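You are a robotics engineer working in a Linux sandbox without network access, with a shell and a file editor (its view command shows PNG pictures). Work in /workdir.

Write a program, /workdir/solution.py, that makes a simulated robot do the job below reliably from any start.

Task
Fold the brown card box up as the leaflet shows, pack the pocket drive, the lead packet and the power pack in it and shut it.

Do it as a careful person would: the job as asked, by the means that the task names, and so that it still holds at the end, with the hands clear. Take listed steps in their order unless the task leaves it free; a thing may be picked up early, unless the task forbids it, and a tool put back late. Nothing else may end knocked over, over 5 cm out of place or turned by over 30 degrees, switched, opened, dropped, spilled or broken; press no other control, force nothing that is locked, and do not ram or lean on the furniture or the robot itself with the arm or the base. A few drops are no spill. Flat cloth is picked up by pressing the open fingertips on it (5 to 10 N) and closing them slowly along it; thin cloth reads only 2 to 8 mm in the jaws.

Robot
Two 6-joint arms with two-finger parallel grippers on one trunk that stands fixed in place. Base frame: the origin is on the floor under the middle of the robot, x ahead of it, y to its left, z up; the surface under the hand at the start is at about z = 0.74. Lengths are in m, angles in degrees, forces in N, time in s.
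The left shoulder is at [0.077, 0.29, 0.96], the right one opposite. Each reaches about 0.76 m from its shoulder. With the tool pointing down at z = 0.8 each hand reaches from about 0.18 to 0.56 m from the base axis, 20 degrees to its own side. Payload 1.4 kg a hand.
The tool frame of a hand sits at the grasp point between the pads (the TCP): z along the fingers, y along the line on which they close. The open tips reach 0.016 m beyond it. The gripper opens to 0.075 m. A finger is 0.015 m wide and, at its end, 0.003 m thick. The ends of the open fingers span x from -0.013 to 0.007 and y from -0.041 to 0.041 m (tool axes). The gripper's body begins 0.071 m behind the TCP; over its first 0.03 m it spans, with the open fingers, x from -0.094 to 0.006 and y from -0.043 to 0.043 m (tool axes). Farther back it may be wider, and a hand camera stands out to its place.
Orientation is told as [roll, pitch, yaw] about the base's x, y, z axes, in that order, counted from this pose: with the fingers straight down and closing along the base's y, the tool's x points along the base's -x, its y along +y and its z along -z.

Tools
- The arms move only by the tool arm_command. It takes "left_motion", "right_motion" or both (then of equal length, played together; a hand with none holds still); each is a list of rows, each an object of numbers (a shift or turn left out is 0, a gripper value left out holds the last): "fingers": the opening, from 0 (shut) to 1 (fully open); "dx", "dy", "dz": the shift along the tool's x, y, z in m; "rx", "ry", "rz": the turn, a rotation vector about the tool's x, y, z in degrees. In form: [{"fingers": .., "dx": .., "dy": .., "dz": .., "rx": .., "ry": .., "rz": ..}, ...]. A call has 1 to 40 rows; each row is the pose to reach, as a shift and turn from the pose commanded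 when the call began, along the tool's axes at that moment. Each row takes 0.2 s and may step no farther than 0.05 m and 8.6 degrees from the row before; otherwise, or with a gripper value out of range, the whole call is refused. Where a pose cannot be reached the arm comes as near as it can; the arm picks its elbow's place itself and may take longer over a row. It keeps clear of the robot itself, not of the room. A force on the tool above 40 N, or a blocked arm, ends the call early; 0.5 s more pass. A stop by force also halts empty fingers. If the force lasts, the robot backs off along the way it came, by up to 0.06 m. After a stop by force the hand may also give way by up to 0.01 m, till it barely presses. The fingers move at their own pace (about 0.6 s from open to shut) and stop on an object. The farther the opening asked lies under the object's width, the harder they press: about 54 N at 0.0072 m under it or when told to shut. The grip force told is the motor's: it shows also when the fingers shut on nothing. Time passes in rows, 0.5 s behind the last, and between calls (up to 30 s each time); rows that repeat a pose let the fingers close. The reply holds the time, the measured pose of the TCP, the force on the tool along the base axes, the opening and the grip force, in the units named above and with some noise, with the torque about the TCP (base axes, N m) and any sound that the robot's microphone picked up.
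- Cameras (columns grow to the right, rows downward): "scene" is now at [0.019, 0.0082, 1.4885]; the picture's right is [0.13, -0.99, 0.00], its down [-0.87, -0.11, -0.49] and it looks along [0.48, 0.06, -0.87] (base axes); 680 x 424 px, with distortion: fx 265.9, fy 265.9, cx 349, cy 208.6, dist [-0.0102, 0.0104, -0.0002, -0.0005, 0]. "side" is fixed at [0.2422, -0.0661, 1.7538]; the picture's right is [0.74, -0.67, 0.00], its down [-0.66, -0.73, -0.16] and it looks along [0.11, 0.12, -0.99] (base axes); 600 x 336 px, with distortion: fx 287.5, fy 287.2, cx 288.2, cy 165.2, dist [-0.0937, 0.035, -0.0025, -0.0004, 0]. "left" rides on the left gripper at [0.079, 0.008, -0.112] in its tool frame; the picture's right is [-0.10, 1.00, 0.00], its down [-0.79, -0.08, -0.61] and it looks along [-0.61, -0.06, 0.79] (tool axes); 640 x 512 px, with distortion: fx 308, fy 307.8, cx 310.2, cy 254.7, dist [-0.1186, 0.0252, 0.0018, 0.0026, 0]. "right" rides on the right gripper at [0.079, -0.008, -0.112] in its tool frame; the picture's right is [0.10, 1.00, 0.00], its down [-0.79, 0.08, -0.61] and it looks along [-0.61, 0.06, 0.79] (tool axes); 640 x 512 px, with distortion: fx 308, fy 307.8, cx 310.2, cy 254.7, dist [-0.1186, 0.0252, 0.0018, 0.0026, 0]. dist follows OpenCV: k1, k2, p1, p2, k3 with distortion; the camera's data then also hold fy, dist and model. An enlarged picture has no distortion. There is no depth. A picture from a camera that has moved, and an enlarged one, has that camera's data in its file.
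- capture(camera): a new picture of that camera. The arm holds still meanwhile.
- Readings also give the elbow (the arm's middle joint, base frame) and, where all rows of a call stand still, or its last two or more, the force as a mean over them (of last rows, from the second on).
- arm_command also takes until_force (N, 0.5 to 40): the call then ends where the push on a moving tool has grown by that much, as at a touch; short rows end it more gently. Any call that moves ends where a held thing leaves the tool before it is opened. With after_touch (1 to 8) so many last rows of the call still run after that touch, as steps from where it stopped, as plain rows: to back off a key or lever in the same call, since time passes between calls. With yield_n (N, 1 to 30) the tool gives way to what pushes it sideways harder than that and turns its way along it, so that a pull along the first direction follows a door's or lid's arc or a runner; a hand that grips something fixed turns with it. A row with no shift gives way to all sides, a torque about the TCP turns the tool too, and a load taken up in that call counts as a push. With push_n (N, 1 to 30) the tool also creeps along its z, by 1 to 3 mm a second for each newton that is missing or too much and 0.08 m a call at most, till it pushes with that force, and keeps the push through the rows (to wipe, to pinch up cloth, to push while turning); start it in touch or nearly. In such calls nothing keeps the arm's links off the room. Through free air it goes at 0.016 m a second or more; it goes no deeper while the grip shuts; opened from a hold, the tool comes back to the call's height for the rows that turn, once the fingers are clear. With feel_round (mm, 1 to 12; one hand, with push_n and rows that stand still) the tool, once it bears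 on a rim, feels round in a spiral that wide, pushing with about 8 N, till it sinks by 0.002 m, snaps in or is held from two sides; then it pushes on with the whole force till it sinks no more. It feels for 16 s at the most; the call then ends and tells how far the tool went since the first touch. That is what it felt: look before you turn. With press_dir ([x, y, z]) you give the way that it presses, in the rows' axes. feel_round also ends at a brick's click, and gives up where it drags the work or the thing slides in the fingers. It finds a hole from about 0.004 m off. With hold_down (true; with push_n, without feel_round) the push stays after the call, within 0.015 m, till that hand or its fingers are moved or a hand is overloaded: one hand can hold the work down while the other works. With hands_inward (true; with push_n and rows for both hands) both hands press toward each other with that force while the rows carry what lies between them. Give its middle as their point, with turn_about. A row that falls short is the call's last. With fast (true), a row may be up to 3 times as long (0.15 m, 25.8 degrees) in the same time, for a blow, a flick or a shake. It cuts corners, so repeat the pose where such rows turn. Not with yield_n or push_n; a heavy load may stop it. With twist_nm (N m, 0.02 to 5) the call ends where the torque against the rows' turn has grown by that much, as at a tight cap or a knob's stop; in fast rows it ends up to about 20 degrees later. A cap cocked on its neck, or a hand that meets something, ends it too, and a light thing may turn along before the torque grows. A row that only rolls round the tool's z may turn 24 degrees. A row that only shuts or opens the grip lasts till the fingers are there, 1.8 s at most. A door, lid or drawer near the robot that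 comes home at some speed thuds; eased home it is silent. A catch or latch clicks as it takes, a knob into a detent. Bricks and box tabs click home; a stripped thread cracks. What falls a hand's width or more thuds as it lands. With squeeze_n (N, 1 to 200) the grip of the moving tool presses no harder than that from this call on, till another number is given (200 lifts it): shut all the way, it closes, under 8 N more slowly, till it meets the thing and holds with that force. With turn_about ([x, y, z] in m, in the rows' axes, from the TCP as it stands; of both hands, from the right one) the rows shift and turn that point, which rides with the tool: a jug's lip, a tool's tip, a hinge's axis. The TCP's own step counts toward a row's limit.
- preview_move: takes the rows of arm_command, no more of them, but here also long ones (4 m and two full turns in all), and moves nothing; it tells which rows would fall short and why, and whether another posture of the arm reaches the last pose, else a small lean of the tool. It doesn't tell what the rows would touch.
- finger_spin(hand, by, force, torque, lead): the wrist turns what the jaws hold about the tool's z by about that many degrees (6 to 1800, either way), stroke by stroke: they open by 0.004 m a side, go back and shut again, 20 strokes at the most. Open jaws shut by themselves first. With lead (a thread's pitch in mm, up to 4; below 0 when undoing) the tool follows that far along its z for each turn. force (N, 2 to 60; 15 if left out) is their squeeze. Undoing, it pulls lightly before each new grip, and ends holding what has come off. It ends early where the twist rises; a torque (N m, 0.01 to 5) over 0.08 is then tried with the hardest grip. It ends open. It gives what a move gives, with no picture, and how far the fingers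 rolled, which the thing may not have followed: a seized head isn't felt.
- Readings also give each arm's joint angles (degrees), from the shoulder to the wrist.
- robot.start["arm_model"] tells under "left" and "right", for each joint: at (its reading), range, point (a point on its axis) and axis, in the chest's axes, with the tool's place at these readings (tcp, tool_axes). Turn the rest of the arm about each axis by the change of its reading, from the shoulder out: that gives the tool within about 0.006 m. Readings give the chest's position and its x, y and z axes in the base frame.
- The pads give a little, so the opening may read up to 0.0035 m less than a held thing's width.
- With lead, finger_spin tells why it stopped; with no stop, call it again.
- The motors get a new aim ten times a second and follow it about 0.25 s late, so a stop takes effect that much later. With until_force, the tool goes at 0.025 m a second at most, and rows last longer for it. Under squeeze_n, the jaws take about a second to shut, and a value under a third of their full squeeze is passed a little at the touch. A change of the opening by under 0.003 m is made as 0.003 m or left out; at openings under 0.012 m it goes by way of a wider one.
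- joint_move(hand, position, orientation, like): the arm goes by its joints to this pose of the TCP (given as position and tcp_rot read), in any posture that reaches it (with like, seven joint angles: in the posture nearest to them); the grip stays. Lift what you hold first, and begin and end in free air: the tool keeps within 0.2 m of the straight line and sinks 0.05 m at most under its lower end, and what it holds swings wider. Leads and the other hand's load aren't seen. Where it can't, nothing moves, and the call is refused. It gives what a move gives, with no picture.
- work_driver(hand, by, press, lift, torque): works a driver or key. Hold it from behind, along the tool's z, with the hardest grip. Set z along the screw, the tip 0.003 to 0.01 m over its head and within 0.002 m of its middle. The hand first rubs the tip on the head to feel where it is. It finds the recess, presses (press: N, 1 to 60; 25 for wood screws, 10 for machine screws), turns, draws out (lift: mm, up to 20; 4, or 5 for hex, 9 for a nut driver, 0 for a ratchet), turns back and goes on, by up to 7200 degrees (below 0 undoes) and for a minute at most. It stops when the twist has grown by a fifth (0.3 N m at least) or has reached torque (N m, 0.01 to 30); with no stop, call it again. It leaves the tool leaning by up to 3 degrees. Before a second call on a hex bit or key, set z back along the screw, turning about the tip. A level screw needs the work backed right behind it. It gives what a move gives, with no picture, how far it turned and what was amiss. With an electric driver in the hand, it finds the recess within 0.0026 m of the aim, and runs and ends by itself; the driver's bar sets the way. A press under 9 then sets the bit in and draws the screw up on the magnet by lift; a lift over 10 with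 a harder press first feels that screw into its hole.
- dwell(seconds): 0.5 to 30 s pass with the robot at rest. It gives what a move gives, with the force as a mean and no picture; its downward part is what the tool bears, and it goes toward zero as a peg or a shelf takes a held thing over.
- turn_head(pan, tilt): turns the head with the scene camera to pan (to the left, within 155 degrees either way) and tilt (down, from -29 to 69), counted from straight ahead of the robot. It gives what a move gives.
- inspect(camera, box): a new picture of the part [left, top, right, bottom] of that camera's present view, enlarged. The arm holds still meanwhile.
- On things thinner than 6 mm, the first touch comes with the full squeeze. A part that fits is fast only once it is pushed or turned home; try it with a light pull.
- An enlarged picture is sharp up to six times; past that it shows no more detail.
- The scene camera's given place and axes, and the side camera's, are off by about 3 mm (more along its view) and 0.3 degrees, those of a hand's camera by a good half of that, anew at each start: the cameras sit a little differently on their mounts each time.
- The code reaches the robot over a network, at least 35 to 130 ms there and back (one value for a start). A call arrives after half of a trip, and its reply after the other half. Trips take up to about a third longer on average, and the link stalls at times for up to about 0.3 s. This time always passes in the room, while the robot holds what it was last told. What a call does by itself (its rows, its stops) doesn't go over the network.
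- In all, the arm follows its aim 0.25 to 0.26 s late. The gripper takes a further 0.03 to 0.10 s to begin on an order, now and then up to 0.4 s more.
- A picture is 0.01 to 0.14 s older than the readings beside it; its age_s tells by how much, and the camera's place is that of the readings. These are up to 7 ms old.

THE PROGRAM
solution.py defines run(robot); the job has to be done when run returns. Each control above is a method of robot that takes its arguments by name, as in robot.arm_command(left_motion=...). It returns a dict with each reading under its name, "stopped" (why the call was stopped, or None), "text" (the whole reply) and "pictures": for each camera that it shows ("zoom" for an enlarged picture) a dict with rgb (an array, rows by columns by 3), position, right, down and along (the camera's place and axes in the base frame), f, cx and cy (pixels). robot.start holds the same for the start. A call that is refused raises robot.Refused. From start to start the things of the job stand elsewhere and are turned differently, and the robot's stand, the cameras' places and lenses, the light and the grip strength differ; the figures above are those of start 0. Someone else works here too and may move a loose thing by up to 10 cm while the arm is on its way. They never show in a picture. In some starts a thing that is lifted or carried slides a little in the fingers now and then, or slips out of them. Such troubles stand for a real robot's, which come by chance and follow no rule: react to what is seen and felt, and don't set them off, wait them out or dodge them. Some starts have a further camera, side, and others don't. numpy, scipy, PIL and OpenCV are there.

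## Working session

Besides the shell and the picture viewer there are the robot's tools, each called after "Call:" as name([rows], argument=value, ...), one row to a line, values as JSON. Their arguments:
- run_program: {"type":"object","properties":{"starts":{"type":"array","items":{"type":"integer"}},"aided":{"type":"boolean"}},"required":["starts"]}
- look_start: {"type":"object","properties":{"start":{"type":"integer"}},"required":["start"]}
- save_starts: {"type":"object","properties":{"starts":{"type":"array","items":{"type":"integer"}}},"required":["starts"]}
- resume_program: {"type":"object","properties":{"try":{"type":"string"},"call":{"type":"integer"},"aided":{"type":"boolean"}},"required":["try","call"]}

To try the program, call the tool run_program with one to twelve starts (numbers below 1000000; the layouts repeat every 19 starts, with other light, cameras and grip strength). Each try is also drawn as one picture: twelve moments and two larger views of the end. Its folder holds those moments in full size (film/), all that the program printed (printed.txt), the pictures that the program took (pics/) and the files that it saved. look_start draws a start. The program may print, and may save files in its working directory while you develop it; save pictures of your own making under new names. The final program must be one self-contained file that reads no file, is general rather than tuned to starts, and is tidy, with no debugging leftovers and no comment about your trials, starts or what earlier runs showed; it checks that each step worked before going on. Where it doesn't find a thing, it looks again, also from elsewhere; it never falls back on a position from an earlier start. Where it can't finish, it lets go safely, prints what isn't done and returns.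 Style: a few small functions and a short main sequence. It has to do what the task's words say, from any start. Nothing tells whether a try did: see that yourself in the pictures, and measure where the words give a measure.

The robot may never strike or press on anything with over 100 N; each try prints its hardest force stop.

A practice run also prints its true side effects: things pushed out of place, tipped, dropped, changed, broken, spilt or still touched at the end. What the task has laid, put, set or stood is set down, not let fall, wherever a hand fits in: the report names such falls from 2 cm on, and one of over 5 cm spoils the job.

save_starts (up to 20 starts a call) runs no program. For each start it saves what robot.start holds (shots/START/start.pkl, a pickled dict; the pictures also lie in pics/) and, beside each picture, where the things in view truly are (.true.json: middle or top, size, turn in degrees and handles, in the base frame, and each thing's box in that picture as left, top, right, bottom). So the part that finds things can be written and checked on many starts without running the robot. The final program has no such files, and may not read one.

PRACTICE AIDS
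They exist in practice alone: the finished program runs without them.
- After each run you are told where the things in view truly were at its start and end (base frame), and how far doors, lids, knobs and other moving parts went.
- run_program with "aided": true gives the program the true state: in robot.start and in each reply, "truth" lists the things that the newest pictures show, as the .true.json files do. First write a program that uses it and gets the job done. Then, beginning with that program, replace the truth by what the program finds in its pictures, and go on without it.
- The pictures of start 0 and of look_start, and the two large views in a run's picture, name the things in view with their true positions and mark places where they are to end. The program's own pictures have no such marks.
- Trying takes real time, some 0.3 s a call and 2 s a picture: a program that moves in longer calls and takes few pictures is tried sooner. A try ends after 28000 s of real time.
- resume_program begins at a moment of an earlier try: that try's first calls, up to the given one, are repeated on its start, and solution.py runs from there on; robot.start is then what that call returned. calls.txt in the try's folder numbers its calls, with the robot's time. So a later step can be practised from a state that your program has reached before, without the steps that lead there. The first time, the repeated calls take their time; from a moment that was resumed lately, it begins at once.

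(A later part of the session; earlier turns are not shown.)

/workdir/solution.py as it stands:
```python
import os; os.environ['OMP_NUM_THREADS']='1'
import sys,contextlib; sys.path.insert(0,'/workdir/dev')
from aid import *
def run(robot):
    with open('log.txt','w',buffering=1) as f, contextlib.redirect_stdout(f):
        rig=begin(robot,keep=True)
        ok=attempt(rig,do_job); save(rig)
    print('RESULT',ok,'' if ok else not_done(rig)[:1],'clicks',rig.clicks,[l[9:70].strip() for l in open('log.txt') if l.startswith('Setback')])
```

View /tmp/a.png

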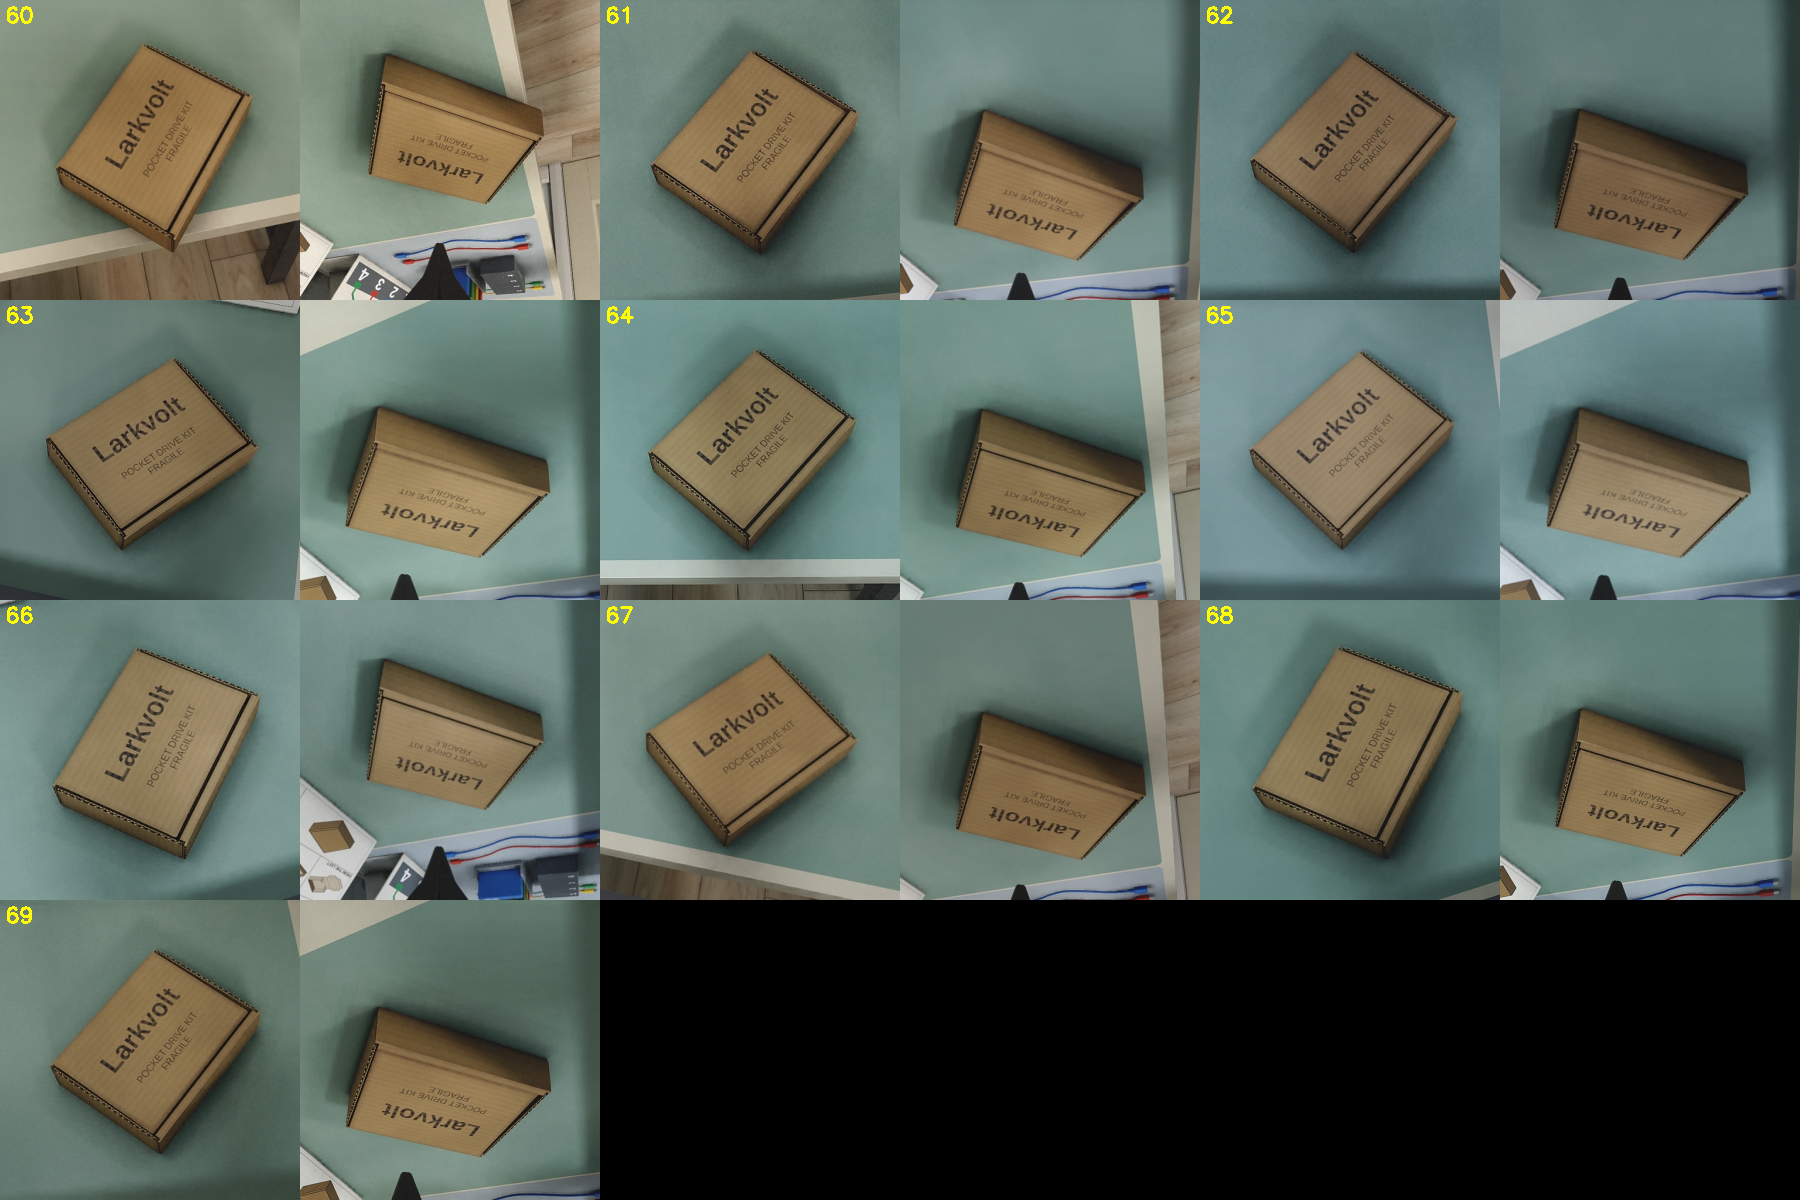

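```bash
cd /workdir && wc -l dev/src/* && cat dev/build.sh dev/clean.py
```

```text
   183 dev/src/10_geometry.py
   133 dev/src/20_arm.py
   262 dev/src/30_rig.py
   431 dev/src/40_vision.py
   724 dev/src/50_skills.py
   324 dev/src/60_main.py
  2057 total
#!/bin/sh
cd /workdir/dev; cat src/*.py > sol.py; python3 -c "import sol"
"""write the final solution.py: dev/sol.py without the trace lines"""
import re
t=open('/workdir/dev/sol.py').read()
t=t.replace('def TRACE(*a):\n    pass\n\n\n','')
t=re.sub(r'(?m)^ *TRACE\(.*\n','',t)
assert 'TRACE' not in t; compile(t,'solution.py','exec')
open('/workdir/solution.py','w').write(t); print(len(t.split('\n')),'lines, longest',max(map(len,t.split('\n'))))
```

```bash
cd /workdir && cat dev/src/10_geometry.py dev/src/20_arm.py
```

```text
"""Fold the flat card box, pack three things in it and shut it.

Lengths are in m and angles in degrees unless noted; a pose is a 4 x 4 matrix. The box frame
has its origin under the middle of the box's floor: x toward the lid, y to the left, z up.
"""
import contextlib
import copy
import itertools
import re

import cv2
import numpy as np
from scipy.spatial import ConvexHull
from scipy.spatial.transform import Rotation

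TABLE = 0.74
CARD = 0.0026
HANDS = ('left', 'right')
SIGN = {'left': 1, 'right': -1}
OTHER = {'left': 'right', 'right': 'left'}
X, Y, Z = np.eye(3)
DOWN = np.diag([-1.0, 1.0, -1.0])
TIP = np.array([0.001, 0.0, 0.016])
MAX_OPENING = 0.075


class Setback(Exception):
    """A step could not be planned or did not work."""


# ---------------------------------------------------------------- geometry

def unit(v):
    return np.asarray(v, float) / np.linalg.norm(v, axis=-1, keepdims=True)


def turn(axis, degrees):
    """Rotation matrices about an axis."""
    return Rotation.from_rotvec(np.multiply.outer(degrees, unit(axis)), degrees=True).as_matrix()


def pose(rotation=np.eye(3), place=(0, 0, 0), point=(0, 0, 0)):
    """Poses with that rotation whose own `point` lies at `place`."""
    origin = np.asarray(place, float) - (rotation @ np.asarray(point, float)[..., None])[..., 0]
    result = np.zeros(origin.shape[:-1] + (4, 4))
    result[..., :3, :3], result[..., :3, 3], result[..., 3, 3] = rotation, origin, 1
    return result


def flat_pose(x, y, yaw, z=TABLE):
    return pose(turn(Z, yaw), (x, y, z))


def yaw_of(frame):
    return np.degrees(np.arctan2(frame[1, 0], frame[0, 0]))


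def carry(frame, points):
    """Points of a frame, seen from outside it."""
    points = np.asarray(points, float)
    if points.ndim == 1:
        return frame[..., :3, :3] @ points + frame[..., :3, 3]
    return points @ np.swapaxes(frame[..., :3, :3], -1, -2) + frame[..., None, :3, 3]


def shifted(frame, shift):
    return pose(place=shift) @ frame


def twist(six):
    """The pose given by a shift and a rotation vector in radians."""
    return pose(cv2.Rodrigues(np.array(six[3:], float))[0], six[:3])


def mismatch(a, b):
    """Shift and rotation vector (radians) from pose b to pose a."""
    return np.r_[a[:3, 3] - b[:3, 3], Rotation.from_matrix(a[:3, :3] @ b[:3, :3].T).as_rotvec()]


inv = np.linalg.inv


# ---------------------------------------------------------------- the card blank

def blank_panels():
    """Each panel's parent, a point and the axis of its crease, and its outline when flat."""
    def mirrored(outline):
        return [(x, -y) for x, y in outline[::-1]]

    def whole(half):
        return half + mirrored(half)

    panels = {
        'floor': (None, (0, 0), X, whole([(-74, 96.7), (74, 96.7)])),
        'front wall': ('floor', (-74, 0), Y, whole([(-117, 98.2), (-74, 98.2)])),
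        'wall top': ('front wall', (-116.5, 0), Y, whole([(-124, 93.6), (-117, 93.8)])),
        'inner wall': ('wall top', (-123.8, 0), Y, whole(
            [(-164.5, 36), (-167.5, 38), (-167.5, 69), (-164.5, 71), (-164.5, 91), (-124, 93.6)])),
        'back wall': ('floor', (74, 0), -Y, whole([(74, 96.6), (117.2, 96.6)])),
        'lid': ('back wall', (116.5, 0), -Y, whole([(117.2, 93), (254.6, 93)])),
        'flap': ('lid', (253.7, 0), -Y, whole([(254, 86.4), (289.4, 75.6)]))}
    outlines = {
        'side': [(-70.6, 96.7), (-71.4, 99.8), (-71.4, 139.4), (71.4, 139.4), (71.4, 99.8), (70.6, 96.7)],
        'front ear': [(-70.6, 99.8), (-126.2, 99.8), (-126.2, 127.8), (-106, 137.8), (-70.6, 137.8)],
        'back ear': [(70.6, 99.8), (70.6, 137.8), (101.6, 137.8), (121.4, 127.5), (121.4, 99.8)],
        'wing': [(123.5, 92), (125.5, 100), (131.5, 108), (143, 116.5), (161.5, 126.6), (234.7, 126.6),
                 (247.5, 92)]}
    for hand, s in SIGN.items():
        for part, parent, point, axis in (('side', 'floor', (0, 96.7 * s), X * s),
                                          ('front ear', f'{hand} side', (-70.6, 0), Y),
                                          ('back ear', f'{hand} side', (70.6, 0), -Y),
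                                          ('wing', 'lid', (0, 92 * s), X * s)):
            outline = outlines[part] if s > 0 else mirrored(outlines[part])
            panels[f'{hand} {part}'] = parent, point, axis, outline
    return {name: (parent, np.r_[np.array(point) / 1000, CARD / 2], axis, np.array(outline) / 1000)
            for name, (parent, point, axis, outline) in panels.items()}


PANELS = blank_panels()
CREASES = list(PANELS)[1:]
FRONT = 'front wall', 'wall top', 'inner wall'
TRAY = {'front wall': 89.5, 'wall top': 87, 'inner wall': 92,
        **{f'{hand} {part}': 90 for hand in HANDS for part in ('side', 'front ear')}}


def flat_box(place):
    """The state of a box holds its floor's pose and each crease's angle."""
    return {'floor': place, **dict.fromkeys(CREASES, 0.0)}


def latched(box):
    return box['front wall'] > 80 and box['wall top'] + box['inner wall'] > 165


def loose_creases(box):
    """The creases that can have moved: those worked on, or next to one, and not held by the latched wall."""
    return [name for name in CREASES if not (latched(box) and name in TRAY)
            and any(box[crease] for crease in (name, PANELS[name][0]) if crease != 'floor')]


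def hinge(crease, angle):
    _, point, axis, _ = PANELS[crease]
    return pose(cv2.Rodrigues(axis * np.radians(angle))[0], point, point)


def panel_frames(box):
    """For each panel, the pose that takes its flat outline to where it is."""
    frames = {'floor': box['floor']}
    for name in CREASES:
        frames[name] = frames[PANELS[name][0]] @ hinge(name, box[name])
    return frames


def panel_block(name, frame):
    """The block around a panel: its pose and half size."""
    low, high = PANELS[name][3].min(0), PANELS[name][3].max(0)
    return frame @ pose(place=np.r_[(low + high) / 2, CARD / 2]), np.r_[(high - low) / 2, CARD / 2]


def panel_blocks(box):
    return {name: panel_block(name, frame) for name, frame in panel_frames(box).items()}


def between(low, high):
    """The block between two corners."""
    return pose(place=np.add(low, high) / 2), np.subtract(high, low) / 2


def block_corners(blocks):
    signs = np.array(list(itertools.product((1, -1), repeat=3)))
    return np.array([carry(frame, signs * half) for frame, half in blocks])


def card_corners(box):
    return block_corners(panel_blocks(box).values())


def block_distance(points, block):
    frame, half = block
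    beyond = np.abs((points - frame[:3, 3]) @ frame[:3, :3]) - half
    return np.linalg.norm(np.maximum(beyond, 0), axis=-1) + np.minimum(beyond.max(-1), 0)


# ---------------------------------------------------------------- the arms

JOINTS = [0, 1, 3, 4, 5, 6]
STIFFNESS = np.array([280.0, 420.0, 330.0, 14.0, 13.0, 10.0])  # N m per radian


def hand_balls(opening):
    """Balls (x, y, z, radius) that cover the hand, in the tool frame; the fingers come first."""
    finger = []
    for z, back, thick in ((13, -6, 3), (7, -12, 4), (0, -18, 6), (-7, -24, 8), (-15, -31, 11),
                           (-25, -44, 16), (-37, -64, 23), (-50, -94, 25)):
        radius = max(thick / 2, 2.5)
        for x in np.linspace(back + radius, 6 - radius, int((6 - back) / (2 * radius)) + 1):
            finger += [(x, s * (opening * 500 + thick / 2), z, radius) for s in (1, -1)]
    rail = [(x, y, -68, 15) for x in (-81, -56, -31, -7) for y in (-32, -11, 11, 32)]
    motor = [(-44, 0, z, 31) for z in (-105, -135, -165)] + [(-80, 0, -92, 18)]
    camera = [(x, 0, -120, 11) for x in (0, 20, 40, 60)] + [(85, 0, -118, 21)]
    return np.array(finger + rail + motor + camera) / 1000


FINGER_BALLS = len(hand_balls(0)) - 25


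class Arm:
    """One arm's kinematics (radians), with a fitted model of how the tool lies off its readings."""
    # Expected sizes of the joint offsets, the camera's mount error, the stand's error and the sag.
    SPREAD = np.r_[0.02, 0.02, 0.02, 0.06, 0.02, 0.03, [0.0015] * 3, [0.003] * 3, [0.012] * 3, [0.012] * 3,
                   0.003, 0.003, 0.008, 0.015]

    def __init__(self, model, chest, mount):
        self.mount = mount
        self.given = np.radians(model['at'])[JOINTS]
        self.limits = np.radians(model['range'])[JOINTS]
        self.points = np.array(model['point'])[JOINTS] + chest
        self.axes = unit(np.array(model['axis'])[JOINTS])
        self.tool = pose(Rotation.from_matrix(np.array(model['tool_axes']).T).as_matrix(), model['tcp'] + chest)
        self.errors = np.zeros(len(self.SPREAD))
        self.straight, self.pivots, axes = self.forward(np.zeros(6))
        self.mirror = np.sign(axes[0][2])

    def forward(self, joints):
        """The tool's pose as read, and each joint's point and axis."""
        rotation, shift, points, axes = np.eye(3), np.zeros(3), np.empty((6, 3)), np.empty((6, 3))
        for i in range(6):
            points[i], axes[i] = rotation @ self.points[i] + shift, rotation @ self.axes[i]
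            rotation = rotation @ cv2.Rodrigues(self.axes[i] * (joints[i] - self.given[i]))[0]
            shift = points[i] - rotation @ self.points[i]
        return pose(rotation, shift) @ self.tool, points, axes

    def true_pose(self, joints, errors=None):
        errors = self.errors if errors is None else errors
        tool, points, axes = self.forward(joints)
        middles = np.array([(points[1] + points[2]) / 2, (points[2] + points[3]) / 2, points[4],
                            carry(tool, (-0.044, 0, -0.09))])
        weights = np.array([14.0, 10.0, 9.0, 9.0])
        bent = joints + errors[:6]
        for j in range(1, 5):
            lever = weights[j - 1:] @ (middles[j - 1:] - points[j])
            bent[j] += errors[17 + j] * (lever[0] * axes[j][1] - lever[1] * axes[j][0])
        stand = pose(place=points[0]) @ twist(errors[12:18]) @ pose(place=-points[0])
        return stand @ self.forward(bent)[0]

    def camera(self, joints, errors=None):
        errors = self.errors if errors is None else errors
        return self.true_pose(joints, errors) @ self.mount @ twist(errors[6:12])

    def calibrate(self, samples):
        """Fit the errors to pairs of joint readings and camera poses; return each pair's misfit."""
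        weight, ahead = np.array([1, 1, 1, 0.2, 0.2, 0.2]) / 0.0006, pose(place=0.2 * Z)

        def residual(errors):
            return np.r_[np.ravel([mismatch(self.camera(joints, errors) @ ahead, camera @ ahead) * weight
                                   for joints, camera in samples]), errors / self.SPREAD]

        for _ in range(3):
            now = residual(self.errors)
            slope = np.array([residual(self.errors + step) - now for step in np.eye(len(self.errors)) * 1e-5])
            self.errors = self.errors - np.linalg.lstsq(slope.T / 1e-5, now, rcond=None)[0]
        return np.linalg.norm(residual(self.errors)[:6 * len(samples)].reshape(-1, 6), axis=1) * 0.0006

    def inverse(self, tools):
        """Joints for any number of read poses, their degrees of slack, and balls over the links."""
        base, shoulder, elbow, wrist, pan, roll = self.pivots
        cross = np.array([roll[0], pan[1], pan[2]])
        motion = tools @ inv(self.straight)
        centre = carry(motion, cross)
        swing = np.arctan2(centre[..., 1] - base[1], centre[..., 0] - base[0])
        out = np.stack([np.cos(swing), np.sin(swing), 0 * swing], -1)
        local = np.stack([out, np.cross(Z, out), 0 * out + Z], -2) @ motion[..., :3, :3]
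        pitch = np.arctan2(self.mirror * local[..., 0, 1], self.mirror * local[..., 2, 1])
        ahead = np.sin(pitch)[..., None] * out + np.cos(pitch)[..., None] * Z
        across = np.cos(pitch)[..., None] * out - np.sin(pitch)[..., None] * Z
        at_wrist = centre - ahead * (cross - wrist)[2] - across * (cross - wrist)[0]
        at_shoulder = base + out * (shoulder - base)[0] + Z * (shoulder - base)[2]
        span = at_wrist - at_shoulder
        upper, fore = np.hypot(*(elbow - shoulder)[::2]), np.hypot(*(wrist - elbow)[::2])
        cosine = ((span ** 2).sum(-1) - upper ** 2 - fore ** 2) / (2 * upper * fore)
        bend = np.arccos(np.clip(cosine, -1, 1))
        lift = np.arctan2((span * out).sum(-1), span[..., 2]) - np.arctan2(fore * np.sin(bend),
                                                                         upper + fore * np.cos(bend))
        first = lift - np.arctan2(*(elbow - shoulder)[::2])
        both = lift + bend - np.arctan2(*(wrist - elbow)[::2])
        joints = np.stack([self.mirror * swing, first, both - first, (pitch - both + np.pi) % (2 * np.pi) - np.pi,
                           np.arccos(np.clip(local[..., 1, 1], -1, 1)),
                           np.arctan2(self.mirror * local[..., 1, 0], -self.mirror * local[..., 1, 2])], -1)
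        slack = np.minimum(joints - self.limits[:, 0], self.limits[:, 1] - joints).min(-1)
        at_elbow = at_shoulder + upper * (np.sin(lift)[..., None] * out + np.cos(lift)[..., None] * Z)
        links = [centre - across * 0.04, at_wrist] + [at_wrist + (at_elbow - at_wrist) * s for s in (0.2, 0.45, 0.7, 1)]
        links = np.stack(links, -2)
        return joints, np.degrees(np.minimum(slack, bend / 2 - 0.1)), np.concatenate([links, 0 * links[..., :1] + 0.046], -1)

    def joints_for(self, tool, force=None, point=TIP):
        """The joints to command so that the tool truly has that pose and pushes with that force."""
        guess = tool
        for _ in range(4):
            joints = self.inverse(guess)[0]
            guess = guess @ inv(self.true_pose(joints)) @ tool
        if force is not None:
            joints = joints + self.levers(joints, point) @ force / STIFFNESS
        return np.clip(joints, self.limits[:, 0] + 0.01, self.limits[:, 1] - 0.01)

    def levers(self, joints, point):
        tool, points, axes = self.forward(joints)
        return np.cross(axes, carry(tool, point) - points)

    def balls(self, tools, opening):
        """Slack of the joints and balls over hand and forearm, for any number of true poses."""
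        _, slack, links = self.inverse(tools)
        hand = hand_balls(opening)
        centres = carry(tools, hand[:, :3])
        return slack, np.concatenate([np.concatenate([centres, 0 * centres[..., :1] + hand[:, 3:]], -1), links], -2)
```

```bash
cd /workdir && cat dev/src/30_rig.py
```

```text
PLATE = (-0.2, -0.4, 0.81), (0.17, 0.4, 0.86)  # two corners of the plate that the robot's arms stand on


def given_camera(picture):
    axes = np.transpose([picture['right'], picture['down'], picture['along']])
    return pose(Rotation.from_matrix(axes).as_matrix(), picture['position'])


class Rig:
    """The robot, moved along lists of joint positions, and what is known of the table."""

    def __init__(self, robot):
        self.robot, self.reading = robot, robot.start
        chest = np.array(robot.start['chest position'])
        self.lenses = robot.start['pictures']
        self.head = given_camera(self.lenses['scene'])
        self.arms = {hand: Arm(robot.start['arm_model'][hand], chest,
                               inv(self.read_tool(hand)) @ given_camera(self.lenses[hand])) for hand in HANDS}
        self.aim = {hand: self.joints(hand) for hand in HANDS}
        self.opening = {hand: robot.start[f'{hand}_width'] for hand in HANDS}
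        self.queue, self.adrift = {hand: [] for hand in HANDS}, set()
        self.box, self.mat, self.things, self.packed, self.clicks, self.effort = None, None, {}, set(), 0, 0
        self.fixtures = {'table': between((-1, -1, 0), (2, 1, TABLE)),
                         'plate': between(*PLATE),
                         **{hand: between((0, 0.3 * s - 0.06, 0.86), (0.12, 0.3 * s + 0.06, 1)) for hand, s in SIGN.items()}}

    @property
    def place(self):
        return self.box['floor']

    def set_box(self, box):
        """Take on a new state of the box; what is packed goes along with it."""
        change, self.box = box['floor'] @ inv(self.place), box
        self.things = {name: (change @ frame if name in self.packed else frame, half)
                       for name, (frame, half) in self.things.items()}

    def read_tool(self, hand):
        rotation = Rotation.from_euler('xyz', self.reading[f'{hand}_tcp_rot'], degrees=True).as_matrix()
        return pose(rotation @ DOWN, self.reading[f'{hand}_position'])

    def joints(self, hand):
        return self.arms[hand].inverse(self.read_tool(hand))[0]

    def tool(self, hand):
        return self.arms[hand].true_pose(self.joints(hand))

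    def note(self, reply):
        self.clicks += 'click' in reply['text']
        return reply

    def wait(self, seconds):
        self.reading = self.note(self.robot.dwell(seconds=seconds))

    def turn_head(self, pan, tilt):
        self.robot.turn_head(pan=pan, tilt=tilt)
        self.head = given_camera(self.robot.capture(camera='scene')['pictures']['scene'])

    def jump(self, hand, joints):
        """Go through free air to these joints; the robot's own aim is then known exactly."""
        tool = self.arms[hand].forward(joints)[0]
        angles = Rotation.from_matrix(tool[:3, :3] @ DOWN).as_euler('xyz', degrees=True)
        self.reading = self.note(self.robot.joint_move(hand=hand, position=tool[:3, 3].tolist(), orientation=angles.tolist()))
        self.aim[hand] = joints
        self.adrift.discard(hand)

    def add(self, hand, tools, step=0.01, opening=None, force=None, point=TIP):
        """Queue rows of `step` through true poses, each with an opening and a force at `point`."""
        arm, rows, tools = self.arms[hand], self.queue[hand], np.reshape(tools, (-1, 4, 4))
        joints, width = rows[-1] if rows else (self.aim[hand], self.opening[hand])
        widths = np.broadcast_to(width if opening is None else opening, len(tools))
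        forces = np.broadcast_to(0 * Z if force is None else force, (len(tools), 3))
        for tool, goal_width, push in zip(tools, widths, forces):
            goal, count, excess = arm.joints_for(tool, push, point), 0, 2
            while excess > 1:
                count = max(count + 1, int(np.ceil(count * excess)))
                between = [arm.forward(q)[0] for q in np.linspace(joints, goal, count + 1)]
                moves = np.array([mismatch(a, b) for a, b in zip(between[1:], between)])
                excess = max(np.linalg.norm(moves[:, :3], axis=1).max() / step,
                             np.degrees(np.linalg.norm(moves[:, 3:], axis=1).max()) / min(8.3, step * 600))
            rows += zip(np.linspace(joints, goal, count + 1)[1:], np.linspace(width, goal_width, count + 1)[1:])
            joints, width = goal, goal_width

    def stay(self, hand, count, opening=None):
        joints, width = self.queue[hand][-1] if self.queue[hand] else (self.aim[hand], self.opening[hand])
        self.queue[hand] += [(joints, width if opening is None else opening)] * count

    def align(self):
        """Let the hand with fewer rows queued wait for the other."""
        for hand in HANDS:
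            self.stay(hand, len(self.queue[OTHER[hand]]) - len(self.queue[hand]))

    def rows_of(self, hand, steps):
        start, rows = inv(self.arms[hand].forward(self.aim[hand])[0]), []
        for joints, width in steps:
            move = mismatch(start @ self.arms[hand].forward(joints)[0], np.eye(4))
            values = [*move[:3], *np.degrees(move[3:]), min(width / MAX_OPENING, 1)]
            rows.append(dict(zip(('dx', 'dy', 'dz', 'rx', 'ry', 'rz', 'fingers'), map(float, values))))
        return rows

    def play(self, **options):
        """Carry out the queued rows of both hands together, going on after a slip or a wait for the other arm."""
        movers, hitches = [hand for hand in HANDS if self.queue[hand]], 0
        self.align()
        queue, self.queue = self.queue, {hand: [] for hand in HANDS}
        while queue['left']:
            motions = {f'{hand}_motion': self.rows_of(hand, queue[hand][:40]) for hand in movers}
            self.reading = self.note(self.robot.arm_command(**motions, **options))
            short = {hand: text for key, text in self.reading.items() for hand in HANDS if key.startswith(f'{hand} hand')}
            trouble = self.reading['stopped'] or ' '.join(short.values())
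            done = min(int((re.findall(r'row (\d+)', trouble) + [40])[0]), len(queue['left']))
            for hand in movers:
                self.aim[hand], self.opening[hand] = queue[hand][done - 1]
            if trouble:
                TRACE('stop', *short, trouble, [self.tool(h)[:3, 3] * 1e3 for h in short], [self.tool(h)[:3, 0] * 100 for h in short], [self.reading[f'{hand}_contact_force'] for hand in HANDS])
                movers = HANDS if self.reading['stopped'] else movers
                self.aim.update({hand: self.joints(hand) for hand in (HANDS if self.reading['stopped'] else short)})
                self.adrift.update(short)
                hitches, done = hitches + 1, done - 1
                if hitches > 3 or not re.search('left the tool|other arm|short by 0.0 m', trouble):
                    raise Setback(f'a hand was stopped: {trouble}')
                for hand in HANDS:
                    joints, width = queue[hand][done]
                    queue[hand][done:done] = [(q, width) for q in np.linspace(self.aim[hand], joints, 4)[1:-1]]
            queue = {hand: queue[hand][done:] for hand in HANDS}

    def bound_for(self, hand):
        """The true poses that a hand's queued rows lead through."""
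        return np.array([self.tool(hand)] + [self.arms[hand].true_pose(joints) for joints, _ in self.queue[hand]])


class Rehearsal(Rig):
    """A copy of the rig, with the box elsewhere, that plans an action and stops short of moving."""

    def __init__(self, rig, place):
        vars(self).update(vars(rig), effort=0)
        self.set_box({**rig.box, 'floor': place})

    def align(self, *_):
        raise StopIteration

    add = align

    def effort_of(self, action, *arguments):
        try:
            action(self, *arguments)
        except StopIteration:
            return self.effort
        except Setback:
            return np.inf


# ---------------------------------------------------------------- planning

def orientations(most=65):
    """A grid of tool rotations that point downward, and for each the direction up to the wrist."""
    leans = [(a, b, 0) for a in range(-70, 71, 10) for b in range(-70, 71, 10) if np.hypot(a, b) <= most]
    tilts = Rotation.from_rotvec(leans, degrees=True).as_matrix()
    grid = (tilts[:, None] @ turn(Z, np.arange(-160.0, 161, 20)) @ DOWN).reshape(-1, 3, 3)
    return grid, -grid[:, :, 2]


def degrees_between(a, b):
    return np.degrees(np.arccos(np.clip(unit(a) @ unit(b), -1, 1)))


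MARGIN = np.r_[np.clip(0.002 - (hand_balls(0)[:, 2] - TIP[2]) * 0.16, 0, 0.02), [0.025] * 6]


def obstacles(rig, box):
    change = box['floor'] @ inv(rig.place)
    packed = {name: (change @ rig.things[name][0], rig.things[name][1]) for name in rig.packed}
    return {**rig.fixtures, **rig.things, **packed, **panel_blocks(box)}


def crowding(balls, blocks, touch=(), others=None):
    """How far the balls reach into their margin round the obstacles: 0 is clear, 1 is touching."""
    centres, radii = balls[..., :3], balls[..., 3]
    worst = np.zeros(radii.shape)
    for name, block in blocks.items():
        depth = 1 - (block_distance(centres, block) - radii) / MARGIN
        if name in touch:
            depth[..., :FINGER_BALLS] = 0
        elif name == 'table' or name in PANELS and abs(block[0][2, 3] - TABLE) < CARD:
            depth[..., :FINGER_BALLS] -= 0.003 / MARGIN[:FINGER_BALLS]
        worst = np.maximum(worst, depth)
    if others is not None:
        near = worst.max(-1) < 1
        squares = (centres[near] ** 2).sum(-1)[..., None] + (others[:, :3] ** 2).sum(-1) - 2 * centres[near] @ others[:, :3].T
        gaps = (np.sqrt(np.abs(squares, dtype=np.float32)) - others[:, 3].astype(np.float32)).min(-1) - radii[near]
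        worst[near] = np.maximum(worst[near], 1 - gaps / 0.03)
    return worst.max(-1)


def ranked(rig, hand, paths, taste, opening, states=None, touch=(), others=None):
    """Yield the numbers and costs of clear paths (candidates x steps of poses), the cheapest first."""
    arm, steps = rig.arms[hand], paths.shape[1]
    numbers = np.flatnonzero(np.isfinite(taste))
    joints, slack, _ = arm.inverse(paths[numbers])
    fit = (slack.min(1) > 4) & (np.abs(np.diff(joints, axis=1)).max((1, 2), initial=0) < 1.5)
    cost = (np.asarray(taste)[numbers] + 3 * np.maximum(14 - slack.min(1), 0)
            + 2 * np.maximum(np.degrees(joints[..., 2]).max(1) - 150, 0))
    order = np.argsort(np.where(fit, cost, np.inf))[:fit.sum()]
    numbers, cost = numbers[order], np.r_[cost[order], [np.inf] * 41]
    scenes, waiting = [obstacles(rig, state) for state in states or [rig.box] * steps], []
    for first in range(0, len(numbers), 40):
        batch = np.arange(first, min(first + 40, len(numbers)))
        crowd = np.zeros(len(batch))
        for k in sorted(range(steps), key=lambda k: k % 3 != 1):
            if len(batch):
                crowd = np.maximum(crowd, crowding(arm.balls(paths[numbers[batch], k], opening)[1], scenes[k], touch, others))
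                batch, crowd = batch[crowd < 0.85], crowd[crowd < 0.85]
        waiting = sorted(waiting + list(zip(cost[batch] + 100 * crowd ** 2, numbers[batch])))
        while waiting and waiting[0][0] <= cost[first + 40]:
            yield waiting.pop(0)[::-1]


def commanded(rig, hand, tools, load=0):
    """The poses that the robot is told for pressing down in these ones; by them it keeps clear of itself."""
    arm = rig.arms[hand]
    return np.array([arm.forward(arm.joints_for(tool, -load * Z))[0] for tool in tools])


def allowed(rig, hand, aims):
    """Whether commanded poses stay within the joints' range and off the robot's plate."""
    slack, balls = rig.arms[hand].balls(aims, 0.02)
    return slack.min() > 0.7 and (block_distance(balls[..., :3], rig.fixtures['plate']) > balls[..., 3]).all()


def swept(rig, hand, path, opening):
    """A thinned set of balls over all that an arm passes through on a path."""
    balls = rig.arms[hand].balls(np.reshape(path, (-1, 4, 4)), opening)[1].reshape(-1, 4)
    return balls[np.unique(np.round(balls / (0.016, 0.016, 0.016, 0.01)), axis=0, return_index=True)[1]]


def standing(rig, hand):
    return swept(rig, hand, rig.tool(hand), rig.opening[hand])


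def travel(rig, hand, goal, opening=None):
    """Queue the clearest of a few routes through free air, after the other hand's rows if need be."""
    arm, start, other = rig.arms[hand], rig.bound_for(hand)[-1], OTHER[hand]
    width, ahead = max(rig.opening[hand], opening or 0), rig.bound_for(other)
    ahead = ahead[min(len(rig.queue[hand]), len(ahead) - 1):]
    others = swept(rig, other, ahead[::-2], MAX_OPENING), swept(rig, other, ahead[-1], MAX_OPENING)
    blocks, away, routes = obstacles(rig, rig.box), unit((goal - ahead[-1])[:3, 3] * (1, 1, 0)), []
    for aside, wait, rise, drop in itertools.product((0, 0.06, 0.12), range(len(ahead) < 2, 2), *[(0, 0.06, 0.13)] * 2):
        stops = [shifted(start, Z * rise + away * aside * (rise > 0)), shifted(goal, Z * drop + away * aside), goal]
        joints, slack, _ = arm.inverse(np.array([start] + stops))
        if slack[1:3].min() < min(2, slack[0] - 1e-6) and rise + drop + aside:
            continue
        way = np.concatenate([np.linspace(a, b, n + 2)[1:-1] for a, b, n in zip(joints, joints[1:], (2, 12, 2))])
        balls = arm.balls(np.array([arm.forward(q)[0] for q in way]), width)[1]
        crowd = np.maximum(crowding(balls, blocks), 1.2 * crowding(balls, {}, others=others[wait])).max()
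        routes.append((crowd + rise + drop + aside + 0.1 * wait, len(routes), crowd, wait, stops[0 if rise else 1:]))
        if crowd < 0.05 or aside and min(routes)[2] < 0.5:
            break
    *_, crowd, wait, stops = min(routes)
    TRACE('route', hand, crowd)
    if wait:
        rig.align()
    rig.add(hand, stops, 0.045, opening)
```

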